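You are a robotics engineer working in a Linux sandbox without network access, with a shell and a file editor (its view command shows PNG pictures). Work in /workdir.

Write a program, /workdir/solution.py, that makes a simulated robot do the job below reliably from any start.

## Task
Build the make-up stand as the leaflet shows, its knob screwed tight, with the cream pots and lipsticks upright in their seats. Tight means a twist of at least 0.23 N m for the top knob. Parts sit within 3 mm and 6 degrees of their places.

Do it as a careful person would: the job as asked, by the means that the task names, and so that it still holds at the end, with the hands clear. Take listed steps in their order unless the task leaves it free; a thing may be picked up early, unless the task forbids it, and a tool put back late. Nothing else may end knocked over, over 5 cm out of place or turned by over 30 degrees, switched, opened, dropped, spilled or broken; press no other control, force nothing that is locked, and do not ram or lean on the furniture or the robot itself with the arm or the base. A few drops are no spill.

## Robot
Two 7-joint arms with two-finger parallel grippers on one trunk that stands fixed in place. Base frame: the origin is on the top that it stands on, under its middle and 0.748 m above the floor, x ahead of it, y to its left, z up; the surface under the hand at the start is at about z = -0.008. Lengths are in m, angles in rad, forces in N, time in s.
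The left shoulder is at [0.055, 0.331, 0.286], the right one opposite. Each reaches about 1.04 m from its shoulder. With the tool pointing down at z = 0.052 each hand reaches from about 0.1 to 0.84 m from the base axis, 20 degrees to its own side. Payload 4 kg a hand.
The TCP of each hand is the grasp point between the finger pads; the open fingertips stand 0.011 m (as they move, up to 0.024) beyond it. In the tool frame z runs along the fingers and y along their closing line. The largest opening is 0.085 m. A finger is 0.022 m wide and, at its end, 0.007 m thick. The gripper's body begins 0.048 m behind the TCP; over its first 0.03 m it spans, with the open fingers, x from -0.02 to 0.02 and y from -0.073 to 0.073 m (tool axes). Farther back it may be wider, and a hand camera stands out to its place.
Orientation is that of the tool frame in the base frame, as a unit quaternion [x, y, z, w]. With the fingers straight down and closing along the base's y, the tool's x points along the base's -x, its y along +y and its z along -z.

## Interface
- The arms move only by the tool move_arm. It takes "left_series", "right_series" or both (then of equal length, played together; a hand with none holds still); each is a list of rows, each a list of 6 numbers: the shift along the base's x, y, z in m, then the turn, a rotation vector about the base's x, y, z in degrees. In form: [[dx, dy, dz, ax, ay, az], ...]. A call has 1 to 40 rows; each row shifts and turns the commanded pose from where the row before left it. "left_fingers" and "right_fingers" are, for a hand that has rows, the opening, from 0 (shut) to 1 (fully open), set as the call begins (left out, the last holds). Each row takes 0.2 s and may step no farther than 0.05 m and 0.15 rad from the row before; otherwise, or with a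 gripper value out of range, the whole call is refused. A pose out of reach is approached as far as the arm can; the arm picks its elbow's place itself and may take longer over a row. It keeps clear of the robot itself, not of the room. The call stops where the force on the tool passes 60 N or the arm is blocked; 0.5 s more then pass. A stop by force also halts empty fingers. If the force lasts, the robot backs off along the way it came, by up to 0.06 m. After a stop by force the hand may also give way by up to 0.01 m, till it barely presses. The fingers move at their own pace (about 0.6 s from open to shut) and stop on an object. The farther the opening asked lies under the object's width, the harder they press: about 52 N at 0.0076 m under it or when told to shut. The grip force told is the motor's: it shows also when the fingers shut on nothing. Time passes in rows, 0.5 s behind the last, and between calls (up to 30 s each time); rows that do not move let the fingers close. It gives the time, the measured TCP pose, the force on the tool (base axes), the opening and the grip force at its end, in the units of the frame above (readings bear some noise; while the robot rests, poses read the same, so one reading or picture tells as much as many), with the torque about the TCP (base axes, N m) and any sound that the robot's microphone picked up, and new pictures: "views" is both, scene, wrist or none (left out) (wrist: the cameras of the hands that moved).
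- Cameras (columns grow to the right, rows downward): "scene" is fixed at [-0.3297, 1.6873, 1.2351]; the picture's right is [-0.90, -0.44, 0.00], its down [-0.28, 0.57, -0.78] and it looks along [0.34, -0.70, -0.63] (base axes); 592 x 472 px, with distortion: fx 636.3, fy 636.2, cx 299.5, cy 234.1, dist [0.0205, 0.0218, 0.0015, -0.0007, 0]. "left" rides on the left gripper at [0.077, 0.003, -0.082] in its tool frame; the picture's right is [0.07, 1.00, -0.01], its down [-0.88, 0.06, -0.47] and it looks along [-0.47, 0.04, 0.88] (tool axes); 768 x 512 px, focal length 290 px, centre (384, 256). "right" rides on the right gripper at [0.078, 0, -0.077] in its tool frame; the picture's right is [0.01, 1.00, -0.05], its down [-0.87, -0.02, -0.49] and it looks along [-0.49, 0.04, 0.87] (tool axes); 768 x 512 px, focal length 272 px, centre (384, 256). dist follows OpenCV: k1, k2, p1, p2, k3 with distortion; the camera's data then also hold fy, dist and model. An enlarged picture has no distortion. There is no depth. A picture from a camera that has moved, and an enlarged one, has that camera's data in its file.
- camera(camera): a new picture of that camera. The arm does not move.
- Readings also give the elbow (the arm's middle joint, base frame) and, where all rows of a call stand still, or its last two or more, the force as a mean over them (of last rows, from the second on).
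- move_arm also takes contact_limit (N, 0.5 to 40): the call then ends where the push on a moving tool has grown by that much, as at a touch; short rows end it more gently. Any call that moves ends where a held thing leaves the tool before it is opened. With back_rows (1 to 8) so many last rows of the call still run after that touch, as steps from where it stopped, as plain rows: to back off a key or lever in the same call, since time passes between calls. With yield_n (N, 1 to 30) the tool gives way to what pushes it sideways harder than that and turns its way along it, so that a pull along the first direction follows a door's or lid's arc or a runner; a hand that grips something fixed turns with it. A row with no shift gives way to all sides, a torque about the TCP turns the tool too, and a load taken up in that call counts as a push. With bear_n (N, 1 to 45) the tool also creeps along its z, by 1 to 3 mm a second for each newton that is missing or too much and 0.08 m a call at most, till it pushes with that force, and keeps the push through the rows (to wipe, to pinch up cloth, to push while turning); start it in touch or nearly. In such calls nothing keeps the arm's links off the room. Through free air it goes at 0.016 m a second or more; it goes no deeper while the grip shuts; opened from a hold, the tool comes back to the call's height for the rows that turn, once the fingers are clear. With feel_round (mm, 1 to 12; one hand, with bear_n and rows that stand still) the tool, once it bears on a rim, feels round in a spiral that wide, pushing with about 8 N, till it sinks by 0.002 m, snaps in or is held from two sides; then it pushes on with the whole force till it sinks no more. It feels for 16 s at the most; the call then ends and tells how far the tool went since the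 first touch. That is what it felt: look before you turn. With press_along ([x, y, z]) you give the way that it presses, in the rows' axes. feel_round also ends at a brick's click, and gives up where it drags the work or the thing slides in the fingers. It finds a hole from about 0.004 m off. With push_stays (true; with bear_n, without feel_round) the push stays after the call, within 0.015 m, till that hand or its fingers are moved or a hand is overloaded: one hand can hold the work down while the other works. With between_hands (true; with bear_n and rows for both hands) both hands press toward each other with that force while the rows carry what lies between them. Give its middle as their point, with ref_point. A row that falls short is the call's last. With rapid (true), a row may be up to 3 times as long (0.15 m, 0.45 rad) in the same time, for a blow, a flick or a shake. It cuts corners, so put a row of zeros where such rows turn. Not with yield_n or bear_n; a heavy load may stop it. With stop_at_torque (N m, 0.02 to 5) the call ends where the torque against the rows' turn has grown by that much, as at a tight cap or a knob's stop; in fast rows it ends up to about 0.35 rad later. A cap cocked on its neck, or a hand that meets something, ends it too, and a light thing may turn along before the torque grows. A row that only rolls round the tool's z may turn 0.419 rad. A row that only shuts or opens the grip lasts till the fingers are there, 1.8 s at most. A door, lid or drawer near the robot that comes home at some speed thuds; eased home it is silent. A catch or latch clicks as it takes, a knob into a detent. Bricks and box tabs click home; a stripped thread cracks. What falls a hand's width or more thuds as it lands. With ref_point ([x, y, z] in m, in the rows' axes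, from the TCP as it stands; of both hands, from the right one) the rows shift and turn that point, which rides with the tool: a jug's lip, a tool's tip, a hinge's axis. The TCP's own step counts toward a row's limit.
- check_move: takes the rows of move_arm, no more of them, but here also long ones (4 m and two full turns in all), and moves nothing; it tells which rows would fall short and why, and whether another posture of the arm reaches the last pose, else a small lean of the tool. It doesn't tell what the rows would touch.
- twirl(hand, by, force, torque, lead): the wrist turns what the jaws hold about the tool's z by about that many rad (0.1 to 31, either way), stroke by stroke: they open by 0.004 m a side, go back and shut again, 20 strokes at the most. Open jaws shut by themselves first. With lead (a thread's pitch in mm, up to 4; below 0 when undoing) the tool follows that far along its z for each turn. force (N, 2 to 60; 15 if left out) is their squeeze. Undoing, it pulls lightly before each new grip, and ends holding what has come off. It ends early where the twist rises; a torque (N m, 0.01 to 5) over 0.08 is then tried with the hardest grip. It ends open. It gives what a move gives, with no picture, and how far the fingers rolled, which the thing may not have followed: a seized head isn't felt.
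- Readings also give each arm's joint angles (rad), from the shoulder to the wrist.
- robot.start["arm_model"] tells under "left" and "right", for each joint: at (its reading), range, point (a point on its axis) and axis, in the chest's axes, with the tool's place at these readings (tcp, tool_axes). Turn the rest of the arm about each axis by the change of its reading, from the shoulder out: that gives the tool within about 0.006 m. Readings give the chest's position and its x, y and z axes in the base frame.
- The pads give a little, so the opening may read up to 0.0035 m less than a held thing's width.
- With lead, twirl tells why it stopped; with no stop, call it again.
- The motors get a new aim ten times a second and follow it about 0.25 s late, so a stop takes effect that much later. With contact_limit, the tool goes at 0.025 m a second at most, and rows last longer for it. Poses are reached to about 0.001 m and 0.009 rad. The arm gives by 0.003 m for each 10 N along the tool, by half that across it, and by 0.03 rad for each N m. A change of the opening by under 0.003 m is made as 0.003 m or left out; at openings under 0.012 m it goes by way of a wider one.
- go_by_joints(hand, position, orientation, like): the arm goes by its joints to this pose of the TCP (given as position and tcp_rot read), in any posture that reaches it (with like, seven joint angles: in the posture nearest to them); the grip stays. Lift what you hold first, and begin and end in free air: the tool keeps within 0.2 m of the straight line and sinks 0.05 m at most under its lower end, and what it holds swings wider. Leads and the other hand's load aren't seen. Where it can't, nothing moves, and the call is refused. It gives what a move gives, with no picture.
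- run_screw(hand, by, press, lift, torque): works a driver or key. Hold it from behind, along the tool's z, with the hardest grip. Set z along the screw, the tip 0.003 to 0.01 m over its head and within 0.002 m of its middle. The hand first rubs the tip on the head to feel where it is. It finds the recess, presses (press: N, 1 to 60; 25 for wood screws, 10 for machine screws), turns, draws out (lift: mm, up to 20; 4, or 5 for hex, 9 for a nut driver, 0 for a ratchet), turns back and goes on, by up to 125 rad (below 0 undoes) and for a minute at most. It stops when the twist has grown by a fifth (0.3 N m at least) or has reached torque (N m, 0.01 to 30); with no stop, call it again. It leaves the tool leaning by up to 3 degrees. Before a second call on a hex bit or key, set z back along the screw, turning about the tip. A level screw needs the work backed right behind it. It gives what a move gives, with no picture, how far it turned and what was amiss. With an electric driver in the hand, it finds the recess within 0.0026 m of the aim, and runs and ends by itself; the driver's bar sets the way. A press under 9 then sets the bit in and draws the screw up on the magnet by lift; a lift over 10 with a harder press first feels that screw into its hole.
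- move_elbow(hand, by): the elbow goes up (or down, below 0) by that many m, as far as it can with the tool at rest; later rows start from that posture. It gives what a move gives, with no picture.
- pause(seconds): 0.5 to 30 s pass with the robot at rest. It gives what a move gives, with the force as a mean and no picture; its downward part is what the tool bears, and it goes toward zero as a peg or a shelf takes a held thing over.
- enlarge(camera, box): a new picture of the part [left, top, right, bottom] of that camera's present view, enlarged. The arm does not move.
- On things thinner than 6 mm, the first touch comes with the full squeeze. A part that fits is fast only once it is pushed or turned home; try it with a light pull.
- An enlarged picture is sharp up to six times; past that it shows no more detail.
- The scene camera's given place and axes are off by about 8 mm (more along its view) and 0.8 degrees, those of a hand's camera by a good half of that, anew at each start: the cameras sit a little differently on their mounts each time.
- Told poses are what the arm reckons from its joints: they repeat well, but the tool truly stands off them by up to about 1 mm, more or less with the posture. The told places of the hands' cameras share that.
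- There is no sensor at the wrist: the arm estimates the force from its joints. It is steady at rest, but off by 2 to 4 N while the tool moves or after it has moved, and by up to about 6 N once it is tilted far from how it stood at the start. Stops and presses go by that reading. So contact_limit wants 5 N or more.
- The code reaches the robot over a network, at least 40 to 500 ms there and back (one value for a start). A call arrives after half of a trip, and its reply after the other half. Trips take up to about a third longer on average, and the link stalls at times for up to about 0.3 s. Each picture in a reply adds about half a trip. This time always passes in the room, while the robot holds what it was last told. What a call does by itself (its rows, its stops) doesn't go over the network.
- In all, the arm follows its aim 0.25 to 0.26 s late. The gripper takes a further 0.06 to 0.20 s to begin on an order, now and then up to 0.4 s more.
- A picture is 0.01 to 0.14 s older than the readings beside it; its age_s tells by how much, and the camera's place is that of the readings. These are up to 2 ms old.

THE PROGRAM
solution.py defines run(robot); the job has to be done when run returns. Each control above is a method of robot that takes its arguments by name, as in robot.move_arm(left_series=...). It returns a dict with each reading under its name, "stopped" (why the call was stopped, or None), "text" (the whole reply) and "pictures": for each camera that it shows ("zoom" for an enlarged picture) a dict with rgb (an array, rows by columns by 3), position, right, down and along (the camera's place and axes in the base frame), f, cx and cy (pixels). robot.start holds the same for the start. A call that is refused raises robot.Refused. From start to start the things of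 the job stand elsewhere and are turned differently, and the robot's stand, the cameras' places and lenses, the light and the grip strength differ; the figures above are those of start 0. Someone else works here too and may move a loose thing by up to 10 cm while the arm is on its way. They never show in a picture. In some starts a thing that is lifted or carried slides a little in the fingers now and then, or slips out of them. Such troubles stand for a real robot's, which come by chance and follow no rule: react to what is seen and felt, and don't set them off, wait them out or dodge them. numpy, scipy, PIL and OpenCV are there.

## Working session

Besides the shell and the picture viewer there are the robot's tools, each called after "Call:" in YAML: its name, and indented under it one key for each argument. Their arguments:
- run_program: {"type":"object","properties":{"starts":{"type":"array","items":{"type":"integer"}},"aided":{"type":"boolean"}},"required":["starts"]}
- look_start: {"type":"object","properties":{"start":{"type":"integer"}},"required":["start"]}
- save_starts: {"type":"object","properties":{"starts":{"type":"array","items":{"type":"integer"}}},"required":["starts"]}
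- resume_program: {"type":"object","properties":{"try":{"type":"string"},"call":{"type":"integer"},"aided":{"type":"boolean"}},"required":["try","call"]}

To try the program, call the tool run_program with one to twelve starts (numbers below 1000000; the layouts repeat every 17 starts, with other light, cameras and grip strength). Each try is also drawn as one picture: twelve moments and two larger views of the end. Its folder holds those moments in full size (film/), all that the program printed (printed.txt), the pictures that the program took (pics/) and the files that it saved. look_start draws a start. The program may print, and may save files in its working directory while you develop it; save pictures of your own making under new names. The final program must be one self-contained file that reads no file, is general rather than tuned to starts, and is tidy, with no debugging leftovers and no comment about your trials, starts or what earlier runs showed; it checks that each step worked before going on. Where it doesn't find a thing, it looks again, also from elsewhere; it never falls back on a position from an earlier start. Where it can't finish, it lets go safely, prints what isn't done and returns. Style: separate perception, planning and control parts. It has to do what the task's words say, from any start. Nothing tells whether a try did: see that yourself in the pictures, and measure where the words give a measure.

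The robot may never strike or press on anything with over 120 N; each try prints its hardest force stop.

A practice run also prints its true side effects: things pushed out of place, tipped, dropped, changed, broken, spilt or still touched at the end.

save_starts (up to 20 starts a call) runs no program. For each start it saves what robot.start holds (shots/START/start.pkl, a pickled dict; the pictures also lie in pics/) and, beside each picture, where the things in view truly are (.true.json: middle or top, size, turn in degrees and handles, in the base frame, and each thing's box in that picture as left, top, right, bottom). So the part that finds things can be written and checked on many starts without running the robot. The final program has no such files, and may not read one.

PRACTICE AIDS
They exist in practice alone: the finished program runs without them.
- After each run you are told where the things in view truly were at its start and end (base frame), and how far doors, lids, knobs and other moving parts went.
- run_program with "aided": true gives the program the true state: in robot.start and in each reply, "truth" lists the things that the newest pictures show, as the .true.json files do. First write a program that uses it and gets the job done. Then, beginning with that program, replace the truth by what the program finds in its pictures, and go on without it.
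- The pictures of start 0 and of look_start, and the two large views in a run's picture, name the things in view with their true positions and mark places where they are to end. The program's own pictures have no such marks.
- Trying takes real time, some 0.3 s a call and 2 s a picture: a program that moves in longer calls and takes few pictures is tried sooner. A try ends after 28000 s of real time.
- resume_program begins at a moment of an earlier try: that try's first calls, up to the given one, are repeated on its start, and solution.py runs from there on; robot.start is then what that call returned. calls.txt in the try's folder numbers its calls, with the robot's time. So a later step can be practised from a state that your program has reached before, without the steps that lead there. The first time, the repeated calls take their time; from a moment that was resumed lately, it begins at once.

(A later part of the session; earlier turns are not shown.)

```bash
cd /workdir; cat src/k_handler.py src/l_job.py
```

```text
# =====================================================================================
# Control: picking up, putting down and screwing
# =====================================================================================

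class Handler(Scout):
    """Handles parts, guided by the camera of the hand that does it."""

    # Where to try after each look if a part does not go in: mm across and along the fingers' closing line.
    NUDGES = [[(0, 0), (0, 0), (1, 0), (-1, 0)],
              [(0, 0), (0, 0.8), (0, -0.8), (2, 0), (-2, 0)],
              [(0, 0), (1.2, 0.8), (-1.2, -0.8), (1.2, -0.8), (-1.2, 0.8)]]
    TIGHT = 0.42  # N m; well above what is asked, as the reading is rough
    STROKE, PITCH = 4.8, 1.25  # of the wrist in rad, of the knob's thread in mm

    def _hover(self, options, height, opening=None, **manner):
        """Goes to a height above the first of the options that can be reached, and returns that option."""
        tools = [raised(option.tool, height) for option in options[:12]]
        above = [option._replace(tool=tool, joints=option.arm.kinematics.follow([option.joints], tool[None], 6)[0][0])
                 for option, tool in zip(options, tools)]
        taken = self.go(above, opening, **manner)
        return taken._replace(tool=raised(taken.tool, -height))

    def _views_of(self, arm, thing):
        """A close view of a thing below the hand, and before that one from aside if it may sit askew."""
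        views, above = [], arm.pose
        if may_sit_askew(thing) and self.shift(arm, [above[:3, 1] * side + UP * up for up in (0, 0.05) for side in (0.08, -0.08, 0.05, -0.05)]):
            views.append(arm.look(thing.corners))
            arm.move(above)
        return views + [arm.look(thing.corners)]

    def _refind(self, thing, views, first):
        found = refound(self.scene.settled(thing) if first else thing, views, self.scene.near(thing), first)
        if not found:
            self.scene.lose([thing])
            raise Trouble(f"the {thing.kind} is no longer where it was")
        thing.pose = self.scene.settled(found).pose

    def pick(self, transfer):
        _, arm, thing, hold, grasp, joints = transfer
        note("PICK", arm.name, thing.kind, thing.middle, "cost %.1f lean %.0f" % (transfer.cost, 180 - tilt_of(grasp) / DEG))  #dev
        self._hover([Option(0, arm, thing.pose @ grasp, joints)], HOVER, hold.opening, wary=len(self.scene.filled) < 2)
        self.check_below(arm)
        planned = thing.pose
        self._refind(thing, self._views_of(arm, thing), first=True)
        if gap(planned, thing.pose)[1] > 20 * DEG or not self.planner.can_grip(self.scene, transfer):
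            raise Trouble(f"the {thing.kind} needs another grip than it seemed to")
        arm.move(hold.withdrawn(thing.pose @ grasp, thing, 0.01))
        self._refind(thing, [arm.look(thing.corners)], first=False)
        arm.move(hold.withdrawn(thing.pose @ grasp, thing, 0.003))
        if arm.feel(raised(thing.pose @ grasp, -hold.plunge)) > 3 * MM:
            raise Trouble(f"the fingers met something on their way to the {thing.kind}")
        load = thing.at(inverse(arm.pose) @ thing.pose)
        if not (arm.grip_gently if thing.kind == "pot" else arm.grip)(hold.width):
            arm.open_to(hold.opening)
            raise Trouble(f"the fingers did not get hold of the {thing.kind}")
        self.scene.lose([thing])
        arm.load, arm.hold = load, hold
        arm.move(raised(arm.pose, 0.012), raised(arm.pose, 0.04))

    def shove(self, thing, options, shift):
        """Slides a thing along with shut fingers, which push it from behind or else bear on it."""
        _, arm, tool, _ = self._hover(options, HOVER, 0.0)
        note("SHOVE", arm.name, thing.kind, shift, apply(inverse(thing.pose), apply(tool, UP * .024)))  #dev
        self.scene.lose([thing])
        on_top = (apply(tool, UP * finger_reach(0)) - thing.middle) @ shift > 0
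        arm.feel(raised(tool, -3 * MM * on_top))
        for way in [-4.5 * MM * UP] * int(on_top) + [shift, 0.008 * (UP - unit(shift))]:
            arm.feel(shifted(arm.pose, way), 15)

    def _check_load(self, arm, may_slide=True, in_doubt=False):
        """Looks how the load sits in the fingers. It counts as having slid only if that fits clearly better.

        The hand's own camera sees a divider that is gripped by its faces only edge on, so there the other hand's has to tell.
        """
        held, others = arm.held, self.scene.near(arm.held)
        view = arm.look(held.corners, of_load=True)
        fit = steady_in_grip(held, view, others, arm.pose)
        if "divider" in held.kind and not arm.hold.plunge:
            side_view = may_slide and (in_doubt or fit.weakest < 0.5) and self._view_from_aside(arm)
            if side_view and (slid := slid_in_grip(held, side_view, others, arm.pose)).quality > 0.6:
                fit = steady_in_grip(held.at(slid.pose), view, others, arm.pose)
        elif may_slide and fit.weakest < 0.8:
            slid = slid_in_grip(held, view, others, arm.pose)
            if slid.support > 0.97 * fit.support and slid.quality + slid.weakest > fit.quality + fit.weakest + 0.2:
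                note("SLID")  #dev
                fit = slid
        if fit.quality > 0.3 or fit.count < 20:
            arm.load = held.at(inverse(arm.pose) @ fit.pose)

    def _view_from_aside(self, holder):
        """A close view of an arm's load from the other hand, or None if that cannot get one."""
        try:
            arm = self.go(self.planner.side_looks(self.scene, holder), LOOKING_WIDTH, make_way=False).arm
        except NoRoute:
            return None
        view = arm.look(holder.held.corners, 0.02)
        view.screens += holder.outlook(holder.pose).screens[:1]
        self.rest(arm)
        return view

    def _carry(self, arm, goal, symmetry, height):
        """Takes the load to a height above a goal, and returns the like turn in which it arrives."""
        tools = goal @ like_turns(symmetry) @ inverse(arm.load.pose)
        options = self.planner.options(arm, self.planner.space(self.scene), tools, hand_balls(arm.hold.opening), height, -3 * MM)
        return inverse(goal) @ self._hover(by_cost(options), height).tool @ arm.load.pose

    @staticmethod
    def _lower(arm, goal, entry):
        """Takes the load down to a goal, by feel from where it may meet something."""
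        tool = goal @ inverse(arm.load.pose)
        if arm.pose[2, 3] > tool[2, 3] + entry + 0.015:
            arm.move(raised(tool, entry + 0.012))
        arm.move(raised(tool, entry + 0.004))
        arm.feel(raised(tool, -MM))

    @staticmethod
    def release(arm):
        """Lets go of the load, lifts the fingers clear of it, and returns it."""
        thing, arm.load = arm.held, None
        arm.open_to(arm.hold.opening)
        arm.rise_to(arm.hold.withdrawn(arm.pose, thing, 0.02)[2, 3])
        return thing

    def set_down(self, arm, goal):
        """Stands the load on the table."""
        note("SET DOWN", arm.name, arm.load.kind, goal[:3, 3])  #dev
        goal = goal @ self._carry(arm, goal, arm.load.shape.symmetry, HOVER)
        self._check_load(arm)
        self._lower(arm, goal, 0.01)
        self._check_load(arm, may_slide="divider" not in arm.load.kind)
        if (gap(arm.held.pose, goal) > [5 * MM, 5 * DEG]).any():
            raise Trouble(f"something is in the way where the {arm.load.kind} was to stand")
        self.scene.take_in(self.release(arm))

    def _sight_stand(self, arm, place):
        """Finds the stand anew with the loaded hand above a place. A tier in the hand has to be held aside for that."""
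        scene, above = self.scene, arm.pose
        anchors = [scene.part_at(anchor) for anchor in scene.anchors(place)]
        if "tier" in place.kind:
            marks = [anchors[0].corners[::9], apply(scene.stand, np.outer(np.linspace(110, STUD_TOP, 9), UP) * scene.unit)]
            shifts = [heading(turn * DEG) * way for turn in range(0, 360, 30) for way in (0.1, 0.14, 0.18)]
            self.shift(arm, sorted(shifts, key=lambda shift: 3 * norm(shift) - sum(
                in_sight(points, arm.outlook(shifted(above, shift))).mean() for points in marks)))
            if place.kind == "large tier":
                self.check_below(arm)
        for anchor in scene.anchors(place):
            if not scene.sight_stand(anchor, place, arm.look(scene.telling_corners(anchor))):
                raise Trouble(f"the {anchor.kind} is not where it was")
        if arm.pose is not above:
            arm.move(above)

    def _work_in(self, arm, place, goal, nudges):
        """Lowers the load at each of the nudges till it is down, or so deep that it will settle. Tells whether it is."""
        closing, entry, enough = arm.pose[:3, 1], place.entry, 2.5 * MM
        for across, along in nudges:
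            self._lower(arm, shifted(goal, (across * np.cross(closing, UP) + along * closing) * MM), entry)
            self._check_load(arm, may_slide=place.kind == "pot")
            entry = arm.held.pose[2, 3] - goal[2, 3]
            note("DOWN", place.kind, across, along, "off", (difference(arm.held.pose, goal) / np.repeat([MM, DEG], 3)).round(1))  #dev
            if entry < enough:
                return True
            enough = np.clip(0.3 * (place.entry - place.proud), 2.5 * MM, 8 * MM)
            arm.rise_to(arm.pose[2, 3] + 0.008)
        return False

    def insert(self, arm, place):
        """Puts the load into its place on the stand."""
        scene = self.scene
        note("INSERT", arm.name, place.kind, scene.places.index(place))  #dev
        turn = self._carry(arm, scene.goal(place), arm.load.shape.symmetry, place.entry + 0.03)
        height = arm.pose[2, 3]
        for attempt, nudges in enumerate(self.NUDGES):
            self._check_load(arm, in_doubt=attempt > 0)
            self._sight_stand(arm, place)
            goal = scene.goal(place) @ turn
            if self._work_in(arm, place, goal, nudges):
                break
            arm.rise_to(height)
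        else:
            raise Trouble(f"the {place.kind} does not go into its place")
        part = self.release(arm).at(goal)
        others = scene.near(part)
        scene.filled.append(place)
        found = as_left(part, self._views_of(arm, part), others)
        note("LEFT", place.kind, "off", (difference((found or part).pose, goal) / np.repeat([MM, DEG], 3)).round(1))  #dev
        if not found or not scene.sits_well(found, place):
            scene.filled.remove(place)
            if not found:
                raise Dropped(part, "did not stay in its place")
            scene.take_in(found)
            raise Trouble(f"the {place.kind} does not sit well")

    def _straddle(self, option):
        """Puts the fingers loosely round a long divider, which keeps the stand from turning."""
        scene, arm = self.scene, option.arm
        tier = scene.steps[1][0]
        tool = inverse(scene.stand) @ option.tool
        self.go([option._replace(tool=option.tool @ pose(-STRADDLING_WAY * UP))], STRADDLING_WIDTH)
        if not scene.sight_stand(tier, Place("hand", tool), arm.look(scene.telling_corners(tier))):
            raise Trouble("the large tier is not where it was")
        arm.move(scene.stand @ tool @ pose(-STRADDLING_WAY * UP))
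        arm.way_out = arm.pose
        if arm.feel(scene.stand @ tool) > 5 * MM:
            raise Trouble("the fingers met something on their way to hold the stand")
        arm.open_to(7.5 * MM)

    def tighten(self, place):
        """Screws the knob down with one hand while the other holds the stand."""
        scene, plan = self.scene, self.planner.screwing(self.scene)
        if not plan:
            raise NoRoute("the hands have no room to screw the knob down")
        holding, turning = plan
        arm, hold = turning.arm, holds(scene.part_at(place), scene.unit)[0]
        note("TIGHTEN", arm.name, holding.cost, turning.cost)  #dev
        self._straddle(holding)
        self._hover([turning], HOVER, hold.opening, make_way=False)
        axes, free_twists = turning.tool[:3, :3], []
        grip_height = hold.grasps[hold.costs.argmin()][2, 3]
        knob = self._sight_knob(arm, place)
        arm.move(hold.withdrawn(pose(knob + UP * grip_height, axes), scene.part_at(place).at(pose(knob)), 0.005))
        for _ in range(14):
            arm.roll(arm.room_to_roll() - self.STROKE - 0.5, 0.4)
            if arm.feel(pose(knob + UP * grip_height, tool_axes(yaw_of(arm.pose)))) > 3 * MM or not arm.grip(hold.width):
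                raise Trouble("the fingers did not get hold of the knob")
            sink = min(self.STROKE / (2 * math.pi) * self.PITCH * scene.unit, max(knob[2] - scene.part_at(place).pose[2, 3], 0))
            arm.roll(self.STROKE, 0.12, sink, stop_at_torque=0.3)
            free_twists += [] if arm.stopped else [arm.twist]
            tight = arm.stopped and arm.inch_round(np.median(free_twists or [0]) + self.TIGHT)
            arm.open_to(hold.opening)
            if tight:
                arm.rise_to(arm.pose[2, 3] + HOVER)
                if self._sight_knob(arm, place)[2] > scene.part_at(place).pose[2, 3] + 3 * MM:
                    raise Trouble("the knob binds before it is down")
                return
            knob = knob - UP * sink
        raise Trouble("the knob does not get tight")

    def _sight_knob(self, arm, place):
        """Where the knob is on its thread."""
        scene, tier = self.scene, self.scene.anchors(place)[0]
        if not scene.sight_stand(tier, place, arm.look(scene.telling_corners(tier)), range(-12, 7, 3)):
            raise Trouble("the small tier is not where it was")
        seated, others = scene.part_at(place), scene.built(but=place)
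        view = arm.look(seated.corners, 0.02)
        start = slide([seated.at(raised(seated.pose, up)) for up in np.arange(0, place.proud + 2 * MM, MM)], view, others, 0.5 * MM)
        fit = Fit(start, [view], [0.0005, 0.0005, 0.002, 0.003, 0.003, 0.003], others, 2 * MM, spacing=fine_spacing(start))
        shot("knob", view, seated, fit, others)  #dev
        if not bears_out(fit, seated, view, others, 0.35):
            scene.filled.remove(place)
            raise Dropped(seated, "has come off")
        return fit.pose[:3, 3]

    def back_off(self, arm):
        """Takes an arm out of whatever it was doing."""
        if arm.way_out is not None:
            way_out, arm.way_out = arm.way_out, None
            arm.open_to(STRADDLING_WIDTH)
            arm.move(way_out)
        elif not arm.load and arm.squeeze > 0.5:
            arm.open_to(arm.width + 0.01)


# =====================================================================================
# The job
# =====================================================================================

class Job:
    """Works through the leaflet. What comes next follows from the scene, so any step can be tried again."""

    PATIENCE = 60  # how many steps may pass without the stand growing; one that fails counts three times

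    def __init__(self, robot):
        self.handler = Handler(robot)
        self.planner = self.handler.planner
        self.explored = self.sought = self.sited = self.tight = self.finished = False

    @property
    def scene(self):
        return self.handler.scene

    def run(self):
        idle = grown = 0
        while not self.finished and idle < self.PATIENCE:
            self.planner.variety = 0.15 * max(idle - 8, 0)
            try:
                self._advance()
                size = len(self.scene.filled) + self.tight
                idle, grown = (0, size) if size > grown else (idle + 1, grown)
            except Trouble as trouble:
                idle, self.sought = idle + 3, False
                print(f"Trying again: {trouble}.")
                note("TROUBLE", trouble); keep(None, self.handler)  #dev
                if isinstance(trouble, Dropped):
                    self.scene.lose([trouble.thing])
                    self.scene.stand_sure = False
        if not self.finished:
            self._give_up()

    def _advance(self):
        handler, scene = self.handler, self.scene
        for arm in handler.arms:
            handler.back_off(arm)
        if not self.explored:
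            handler.explore()
            self.explored = True
        elif len(scene.filled) == 1 and not scene.stand_sure:
            scene.lose(scene.built())
            scene.filled, self.sited = [], False
        elif scene.missing(handler.loads) and not self.sought:
            handler.search()
            self.sought = True
        elif scene.filled and not scene.stand_sure:
            handler.find_stand()
        elif handler.loads:
            self._put_away(next(arm for arm in handler.arms if arm.load))
        elif len(scene.filled) < 2 and self._prepare_site():
            return
        elif scene.knob_place in scene.filled and not self.tight:
            handler.tighten(scene.knob_place)
            self.tight, scene.stand_sure = True, False
        elif scene.open_places():
            self._fill(scene.open_places())
        else:
            for arm in handler.arms:
                handler.rest(arm)
            self.finished = True

    def _stock(self, kind):
        if not self.scene.stock(kind):
            raise Trouble(f"a {kind} is nowhere to be seen")
        return self.scene.stock(kind)

    def _prepare_site(self):
        """Does the next thing that is needed for the foot to stand ready and clear, and tells whether there was one."""
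        scene = self.scene
        if not self.sited:
            scene.stand, self.sited = self.planner.site(scene, self._stock("foot")[0]), True
            note("SITE", scene.stand[:3, 3], yaw_of(scene.stand))  #dev
        clutter = [thing for thing in self.planner.in_the_way(scene, scene.stand) if thing in scene.loose]
        if clutter:
            self._set_aside(clutter)
        elif not scene.filled:
            foot = self._stock("foot")[0]
            if foot.pose is not scene.stand:
                self.sited = False
                self._move(self.planner.transfers(scene, [foot], [scene.stand], HOVER)[0][0], scene.stand)
            scene.lose(scene.stock("foot"))
            scene.filled.append(scene.places[0])
            self.sited = True
            self.handler.find_stand()
        else:
            return False
        return True

    def _move(self, transfer, goal):
        if transfer is NO_TRANSFER:
            raise NoRoute("no hand can move the part")
        self.handler.pick(transfer)
        self.handler.set_down(transfer.arm, goal)

    def _set_aside(self, things, places=()):
        """Moves one of the things to a free spot, from which it can be taken to one of the places."""
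        scene, planner = self.scene, self.planner
        move = planner.staging(scene, things, places)
        for thing in things:
            if not move and thing.tipped and (shove := planner.shove(scene, thing)):
                self.sought = False
                return self.handler.shove(thing, *shove)
        move = move or planner.staging(scene, planner.hindrances(scene, things + [scene.part_at(place) for place in places]))
        if not move:
            self.handler.look_round(things)
            raise NoRoute(f"no hand has room to move the {things[0].kind}")
        return self._move(*move)

    def _fill(self, places):
        pairs = self.planner.pairings(self.scene, places)
        if pairs:
            transfer, place = pairs[0]
            self.handler.pick(transfer)
            self.handler.insert(transfer.arm, place)
        else:
            self._set_aside(self._stock(places[0].kind), places)

    def _put_away(self, arm):
        """Frees a hand of a part that could not be built in."""
        spots = self.planner.free_spots(self.scene, arm.load.shape.radius, arm.pose[:3, 3])
        for axes, spot in itertools.product((UPRIGHT, ON_SIDE, ON_FACE), spots):
            for goal in resting_poses(arm.load.shape, axes, spot):
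                with contextlib.suppress(NoRoute):
                    return self.handler.set_down(arm, goal)
        raise NoRoute(f"there is no room to put the {arm.load.kind} down")

    def _give_up(self):
        for arm in self.handler.arms:
            with contextlib.suppress(Trouble):
                self.handler.back_off(arm)
                if arm.load:
                    arm.feel(raised(arm.pose, self.scene.room.level - arm.held.corners[:, 2].min()))
                    self.handler.release(arm)
        for arm in self.handler.arms:
            with contextlib.suppress(Trouble):
                self.handler.rest(arm)
        undone = Counter(place.kind for place in self.scene.places if place not in self.scene.filled)
        print("Not done:", ", ".join([f"{count} x {kind}" for kind, count in undone.items()] + ["tightening the knob"] * (not self.tight)))


def run(robot):
    Job(robot).run()
```

```bash
cd /workdir; cat src/j_scout.py src/e_scene.py
```

```text
# =====================================================================================
# Control: getting about and looking
# =====================================================================================

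class Scout:
    """Moves the arms through free room, and keeps the scene up to date with what their cameras show."""

    def __init__(self, robot):
        self.arms = [Arm(robot, "left"), Arm(robot, "right")]
        self.planner = Planner(self.arms)
        self.scene = None
        self.overviews = []  # (arm, view), for the present or next search
        self.middle = np.mean([arm.pose[:3, 3] for arm in self.arms], axis=0)
        self.free = [point + 0.16 * heading(turn) for arm in self.arms for turn in np.arange(12) * 30 * DEG
                     for point in (arm.kinematics.shoulder, arm.pose[:3, 3])]

    @property
    def loads(self):
        return [arm.load for arm in self.arms if arm.load]

    def go(self, options, opening=None, make_way=True, wary=False):
        """Takes the first of the options to which a route is free, and returns it. An empty hand takes the opening there.

        If it is wary, it looks at what is below before it goes down from the route.
        """
        for option in options[:12]:
            arm, other = option.arm, self.planner.other(option.arm)
            if make_way:
                self.rest(other)
            balls = arm.balls() if opening is None else np.vstack([arm.balls(), hand_balls(opening)])
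            reach = self.planner.reach(arm, self.planner.space(self.scene), balls, other.joints)
            route = reach.route(arm.joints, option.joints, arm.rest)
            if route:
                arm.travel(route)
                if gap(arm.pose, option.tool)[0] > 0.01:
                    if wary:
                        self.check_below(arm)
                    arm.move(option.tool)
                if opening is not None and not arm.load and abs(arm.width - opening) > 3 * MM:
                    arm.open_to(opening)
                return option
            note("no route", arm.name, arm.joints, option.joints)  #dev
        raise NoRoute("no arm can get to where it is needed")

    def check_below(self, arm):
        """Makes sure that the loose parts below and round a hand are where they were. So is the foot as long as it is bare."""
        view, scene = arm.wide_view(), self.scene
        for thing in scene.loose + scene.built() * (len(scene.filled) == 1):
            others = [other for other in scene.near(thing) if norm(other.middle - thing.middle) > MM]
            if norm((thing.middle - arm.pose[:3, 3])[:2]) < 0.25 and is_gone(thing, view, others):
                shot("gone", view, thing)  #dev
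                scene.stand_sure &= thing in scene.loose
                scene.lose([thing])
                raise Trouble(f"a {thing.kind} is no longer where it was")

    def rest(self, arm):
        if np.abs(arm.joints - arm.rest).max() > 0.1:
            self.go([Option(0, arm, arm.kinematics.forward(arm.rest[None])[0][0], arm.rest)], make_way=False)
            arm.rest = arm.joints

    def shift(self, arm, shifts):
        """Moves the tool by the first of the shifts that is free, and tells whether there was one."""
        reach = self.planner.reach(arm, self.planner.space(self.scene), arm.balls(), self.planner.other(arm).joints)
        for shift in shifts:
            if reach.straight(arm.joints, shift, 0.01) is not None:
                arm.move(shifted(arm.pose, shift))
                return True
        return False

    def explore(self):
        """Maps the table and calibrates both cameras."""
        self.overviews = []
        if not self.scene:
            for arm in self.arms:
                arm.rise_to(0.44, LOOKING_WIDTH)
            self.overviews = [(arm, view) for arm in self.arms for view in arm.overview()]
            self._rebuild_scene(1.0, -0.005)
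        discs, done = {}, 0
        while True:
            for _, view in self.overviews[done:]:
                discs.update({disc.kind: (disc, scale) for disc, scale in discs_in(view, self.scene.room.level)
                              if view.enlarged or disc.kind not in discs})
            done = len(self.overviews)
            note("discs", [(kind, disc.pose[:3, 3], scale) for kind, (disc, scale) in discs.items()])  #dev
            if len(discs) == len(DISC_RADII) or not self._look_down([self.middle], 0.7):
                break
        self.scene.lose([disc for disc in self.scene.loose if disc.kind in discs])
        for disc, _ in discs.values():
            self.scene.take_in(disc)
        tiers = [disc for disc, _ in discs.values() if "tier" in disc.kind]
        if not tiers:
            raise Trouble("the tiers are nowhere to be seen")
        calibration = Calibration(np.median([scale for _, scale in discs.values()]))
        for arm in sorted(self.arms, key=lambda arm: -effort(arm.joints, arm.rest)):
            self._calibrate(arm, tiers, calibration)
        self._rebuild_scene(calibration.scale, calibration.level)

    def _rebuild_scene(self, scale, level):
        """Begins the scene anew from the overviews, with the cameras as they are known now."""
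        room = Room(level, self.free)
        for arm in self.arms:
            views = [view for owner, view in self.overviews if owner is arm]
            arm.palette = Palette(list(zip(views[::2], views[1::2])), level) if views else arm.palette
            for view in views:
                view.camera, view.masks = view.told @ arm.correction, arm.palette.masks(view)
                room.carve(view)
        for start, _, radius in self.planner.trunk:
            room.explain(Solid(radius, 0, 0, pose(start)).corners)
        self.scene = Scene(room, scale)
        self._choose_rests()

    def _choose_rests(self):
        space = self.planner.space(self.scene)
        for arm in self.arms:
            arm.rest = next((option.joints for option in self.planner.rests(arm, space)), arm.rest)

    def _look_down(self, interest, radius):
        """Takes an overview from a new spot near those of interest, and tells whether there was one."""
        for options in self.planner.overviews(self.scene, interest, [view.eye[:2] for _, view in self.overviews], radius):
            try:
                arm = self.go(options[:3], LOOKING_WIDTH).arm
            except NoRoute:
                continue
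            for view in arm.overview():
                self.scene.room.carve(view)
                self.overviews.append((arm, view))
            return True
        return False

    def look_round(self, things):
        """Makes sure how much room there is next to the things."""
        with contextlib.suppress(Trouble):
            while self._look_down(list(self.scene.room.vantage_points(things)), 0.06):
                pass
        self.overviews = []

    def _calibrate(self, arm, tiers, calibration):
        """Looks at a tier from several sides to learn how the camera sits on the hand."""
        space = self.planner.space(self.scene)
        tier, options = max(((tier, self.planner.looks(space, tier.middle, (-30, 0, 35), (0.19, 0.32), [arm])) for tier in tiers),
                            key=lambda choice: len(choice[1]))
        options = [options[index] for index in
                   calibration.most_telling([option.tool @ arm.mount for option in options], tier.middle, 7)]
        calibration.begin(arm.name, tier)

        def took_in(view, screws):
            view.camera = view.told @ arm.correction
            expected = Thing(tier.kind, kit_shapes(calibration.scale)[tier.kind], calibration.targets[arm.name])
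            starts = [each.at(raised(each.pose, up * MM)) for each in turned(expected, (-2, 0, 2)) for up in range(-14, 15, 7)]
            fit = Fit(expected, [view], [0.01] * 3 + [0.03] * 3, start=slide(starts, view, (), 0.018).pose)
            shot("cal", view, expected, fit)  #dev
            if fit.quality > 0.7:
                calibration.add(arm.name, view, fit.pose, screws)
                for each in self.arms:
                    each.correction = calibration.corrections.get(each.name, each.correction)
            return fit.quality > 0.7

        doubtful = []
        for option in sorted(options, key=lambda option: option.joints[6] * -np.sign(arm.joints[6])):
            with contextlib.suppress(NoRoute):
                self.go([option], LOOKING_WIDTH)
                sight = arm.look(tier.at(calibration.targets[arm.name]).corners, 0.02), arm.kinematics.screws(arm.joints)
                doubtful += [] if took_in(*sight) else [sight]
        for sight in doubtful:
            took_in(*sight)
        good = len(calibration.sightings[arm.name])
        note("calibrated", arm.name, good, calibration.misses, calibration.scale, calibration.level, difference(arm.correction, pose()) * 1e3)  #dev
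        if good < 5 or calibration.misses[arm.name] > 2.5:
            raise Trouble(f"the views of the {arm.name} camera do not agree")

    def search(self):
        """Finds the parts that are missing from the scene, beginning where they were last seen."""
        scene = self.scene
        if scene.filled and not scene.stand_sure:
            with contextlib.suppress(Trouble):  # what is missing may cover it
                self.find_stand()
        survey = Survey(scene.shapes, scene.room.level, scene.missing(self.loads), scene.things())
        last_seen = [thing for thing in scene.last_seen if thing.kind in survey.wanted][-3:]
        near = [thing.middle for thing in last_seen] or [self.middle]
        survey.single += last_seen + [scene.part_at(place).at(scene.goal(place)) for place in scene.open_places()
                                      if scene.filled and place.kind in survey.wanted]
        for looks in range(40):
            for _, view in self.overviews[len(survey.views):]:
                survey.add(view)
            (aside, hints), lacking = survey.open_questions(), survey.lacking(0.7 if looks < (10 if last_seen else 30) else 0.52)
            hints = [hint for hint in hints if norm(np.array(near) - hint).min() < 0.6]
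            note("search", len(survey.views), dict(lacking), len(aside), len(hints))  #dev
            if not (self._look_down(aside, 0.1) or self._look_down(hints, 0.1) or (lacking and self._look_down(near, 0.65))):
                break
        for thing in survey.parts(0.52):
            scene.take_in(scene.settled(thing))
            note("found", thing.kind, thing.middle, "yaw %.0f tilt %.1f" % (yaw_of(thing.pose) / DEG, tilt_of(thing.pose) / DEG), [round(q, 2) for q, t in survey.sightings if t is thing])  #dev
        self.overviews = []
        if not last_seen:
            self.look_round(scene.loose)
        keep("scene", self) if not last_seen else None  #dev

    def find_stand(self):
        """Finds from above where the stand is and how it is turned."""
        scene = self.scene
        anchors, before = scene.anchors(scene.knob_place), scene.stand
        for distance in (0.3, 0.16, 0.16):
            top = apply(scene.stand, UP * scene.post.entry)
            options = self.planner.looks(self.planner.space(scene), top, [0], [distance], self.arms)
            arm = self.go(sorted(options, key=lambda option: bool(option.arm.load)), LOOKING_WIDTH).arm
            disc, others = scene.part_at(anchors[0]), scene.built(but=anchors[0]) + scene.loose
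            view = arm.wide_view()
            if is_gone(disc, view, others):
                shifts = np.mgrid[-0.1:0.1:6j, -0.1:0.1:6j, :1].reshape(3, -1).T
                moved = slide([disc.at(shifted(disc.pose, shift)) for shift in shifts], view, others, 0.02)
                scene.stand = moved.pose @ inverse(anchors[0].frame)
            elif distance < 0.2:
                break
        for anchor in anchors:
            if not scene.sight_stand(anchor, anchor, arm.look(scene.telling_corners(anchor)), range(-45, 45, 3)):
                scene.stand = before if anchor is anchors[0] else scene.stand
                raise Trouble("the stand is not to be seen")


# =====================================================================================
# Perception: what is known of the work place
# =====================================================================================

class Place:
    """Where a part belongs, in the foot's frame, and on which part.

    entry is how far above that it meets the stand first; proud is how far above that it rests until screwed down.
    """

    def __init__(self, kind, frame, carrier=None, entry=0.0, proud=0.0):
        self.kind, self.frame, self.carrier, self.entry, self.proud = kind, frame, carrier, entry, proud


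def leaflet_steps(shapes, u):
    """The places that each step of the leaflet fills."""
    foot = Place("foot", pose())

    def on_post(kind, height, proud=0.0):
        return Place(kind, pose(UP * height * u), foot, (STUD_TOP - height) * u, proud * u)

    def on_tier(kind, tier, frames, entry):
        return [Place(kind, tier.frame @ frame, tier, (entry - TIER_FLOOR) * u) for frame in frames]

    large, small = on_post("large tier", FOOT_TOP), on_post("small tier", FOOT_TOP + HUB_TOP + SLEEVE_TOP)
    return [[foot], [large],
            on_tier("long divider", large, shapes["large tier"].slots, HUB_TOP),
            on_tier("pot", large, shapes["large tier"].seats, 11.5),
            [on_post("sleeve", FOOT_TOP + HUB_TOP)], [small],
            on_tier("short divider", small, shapes["small tier"].slots, HUB_TOP),
            [on_post("knob", FOOT_TOP + 2 * HUB_TOP + SLEEVE_TOP, proud=7.0)],
            on_tier("lipstick", small, shapes["small tier"].seats, 19.5)]


class Scene:
    """The room, the loose parts, and the stand with the places on it that are filled."""

    def __init__(self, room, scale):
        self.room, self.unit, self.shapes = room, scale * MM, kit_shapes(scale)
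        self.steps = leaflet_steps(self.shapes, self.unit)
        self.places = [place for step in self.steps for place in step]
        self.knob_place = next(place for place in self.places if place.proud)
        self.loose, self.racks, self.filled, self.last_seen = [], [], [], []
        self.post = Place("post", pose(), entry=STUD_TOP * self.unit)
        self.stand, self.post_yaw, self.stand_sure = pose(), 0.0, False

    def part_at(self, place):
        return Thing(place.kind, self.shapes[place.kind], self.stand @ place.frame)

    def goal(self, place):
        return raised(self.part_at(place).pose, place.proud)

    def sits_well(self, thing, place):
        return any((gap(thing.pose, goal) < [3 * MM, 6 * DEG]).all() for goal in self.goal(place) @ like_turns(thing.shape.symmetry or 180))

    def open_places(self):
        """What is still to be filled of the first step that is not done."""
        return next(filter(None, ([place for place in step if place not in self.filled] for step in self.steps)), [])

    def built(self, but=None):
        return [self.part_at(place) for place in self.filled if place is not but]

    def things(self):
        return self.loose + self.racks + self.built()

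    def near(self, thing):
        """The other things that may hide some of a thing."""
        return [other for other in self.things() if other is not thing and
                norm(other.middle - thing.middle) < other.shape.bound + thing.shape.bound + 0.1]

    def stock(self, kind):
        return [thing for thing in self.loose if thing.kind == kind]

    def missing(self, loads):
        """How many parts of each kind are neither built in, nor held, nor known to be somewhere."""
        return Counter(place.kind for place in self.places if place not in self.filled) - \
            Counter(thing.kind for thing in self.loose + loads)

    def take_in(self, thing):
        """Adds a part. The rack under a divider is of the table's colour, so it is assumed rather than seen."""
        for place in self.open_places() if self.filled else []:
            if place.kind == thing.kind and self.sits_well(thing, place):
                return self.filled.append(place)
        self.loose.append(thing)
        self.room.explain(thing.corners)
        if "divider" in thing.kind and not thing.tipped and not self.filled:
            self.racks.append(Thing("rack", self.shapes["rack"], upright(*thing.middle[:2], self.room.level, yaw_of(thing.pose))))
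            self.room.explain(self.racks[-1].corners)

    def lose(self, things):
        self.loose = [thing for thing in self.loose if thing not in things]
        self.last_seen += things

    def settled(self, thing):
        """The thing resting squarely on the table, if it seems to. A divider does so only on its face."""
        axes = thing.pose[:3, :3]
        if norm(axes[2] - axes[2].round()) > 10 * DEG or ("divider" in thing.kind and abs(axes[2, 1]) < 0.5):
            return thing
        axes = rot(np.cross(axes @ axes[2].round(), UP)) @ axes
        resting = thing.at(pose((*thing.middle[:2], self.room.level)) @ thing.shape.resting(axes))
        return resting if thing.middle[2] < resting.middle[2] + 5 * MM else thing

    def anchors(self, place):
        """The built parts that tell where a place is: its tier, or else the topmost disc and the post."""
        if place.carrier.kind != "foot":
            return [place.carrier]
        return [[other for other in self.filled if other.kind in DISC_RADII][-1]] + [self.post] * (self.knob_place not in self.filled)

    def telling_corners(self, anchor):
        """The corners of as much of a built part as needs to be seen."""
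        corners = self.part_at(anchor).corners
        return corners[corners[:, 2] > self.stand[2, 3] + 0.1] if anchor is self.post else corners

    def sight_stand(self, anchor, place, view, turns=None):
        """Moves the stand to where a view shows a built part, most exactly at a place. Tells whether it shows it.

        turns are angles by which it may have turned. The post shows its turn only from straight above.
        """
        part, turnable = self.part_at(anchor), "tier" in anchor.kind or (anchor is self.post and turns)
        others = self.built(but=self.places[0] if anchor is self.post else anchor) + self.loose
        doubt, reach = [0.003, 0.003, 0.001, 0.004, 0.004], 6 * MM
        if anchor is self.post:
            part, doubt, reach = part.at(upright(*part.pose[:3, 3], self.post_yaw)), [0.001, 0.001, 0.0001, 0.0005, 0.0005], 3 * MM
        start = slide(turned(part, (turns or (-3, 0, 3)) if turnable else [0]), view, others, reach)
        fit = Fit(start, [view], [*doubt, 0.05 if turnable else 0.0005], others, reach / 2, spacing=fine_spacing(part))
        shot("stand", view, part, fit, others)  #dev
        if fit.quality > 0.55:
            frame, point = fit.pose @ inverse(anchor.frame), place.frame[:3, 3] + UP * place.entry
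            self.stand = upright(*apply(frame, point), yaw_of(frame)) @ pose(-point)
            self.post_yaw = yaw_of(frame) if anchor is self.post else self.post_yaw
        self.stand_sure = fit.quality > 0.55 or (anchor is self.post and (not turns or fit.count < 40))
        return self.stand_sure

    def supposing(self, **changes):
        other = copy.copy(self)
        vars(other).update(changes)
        return other
```

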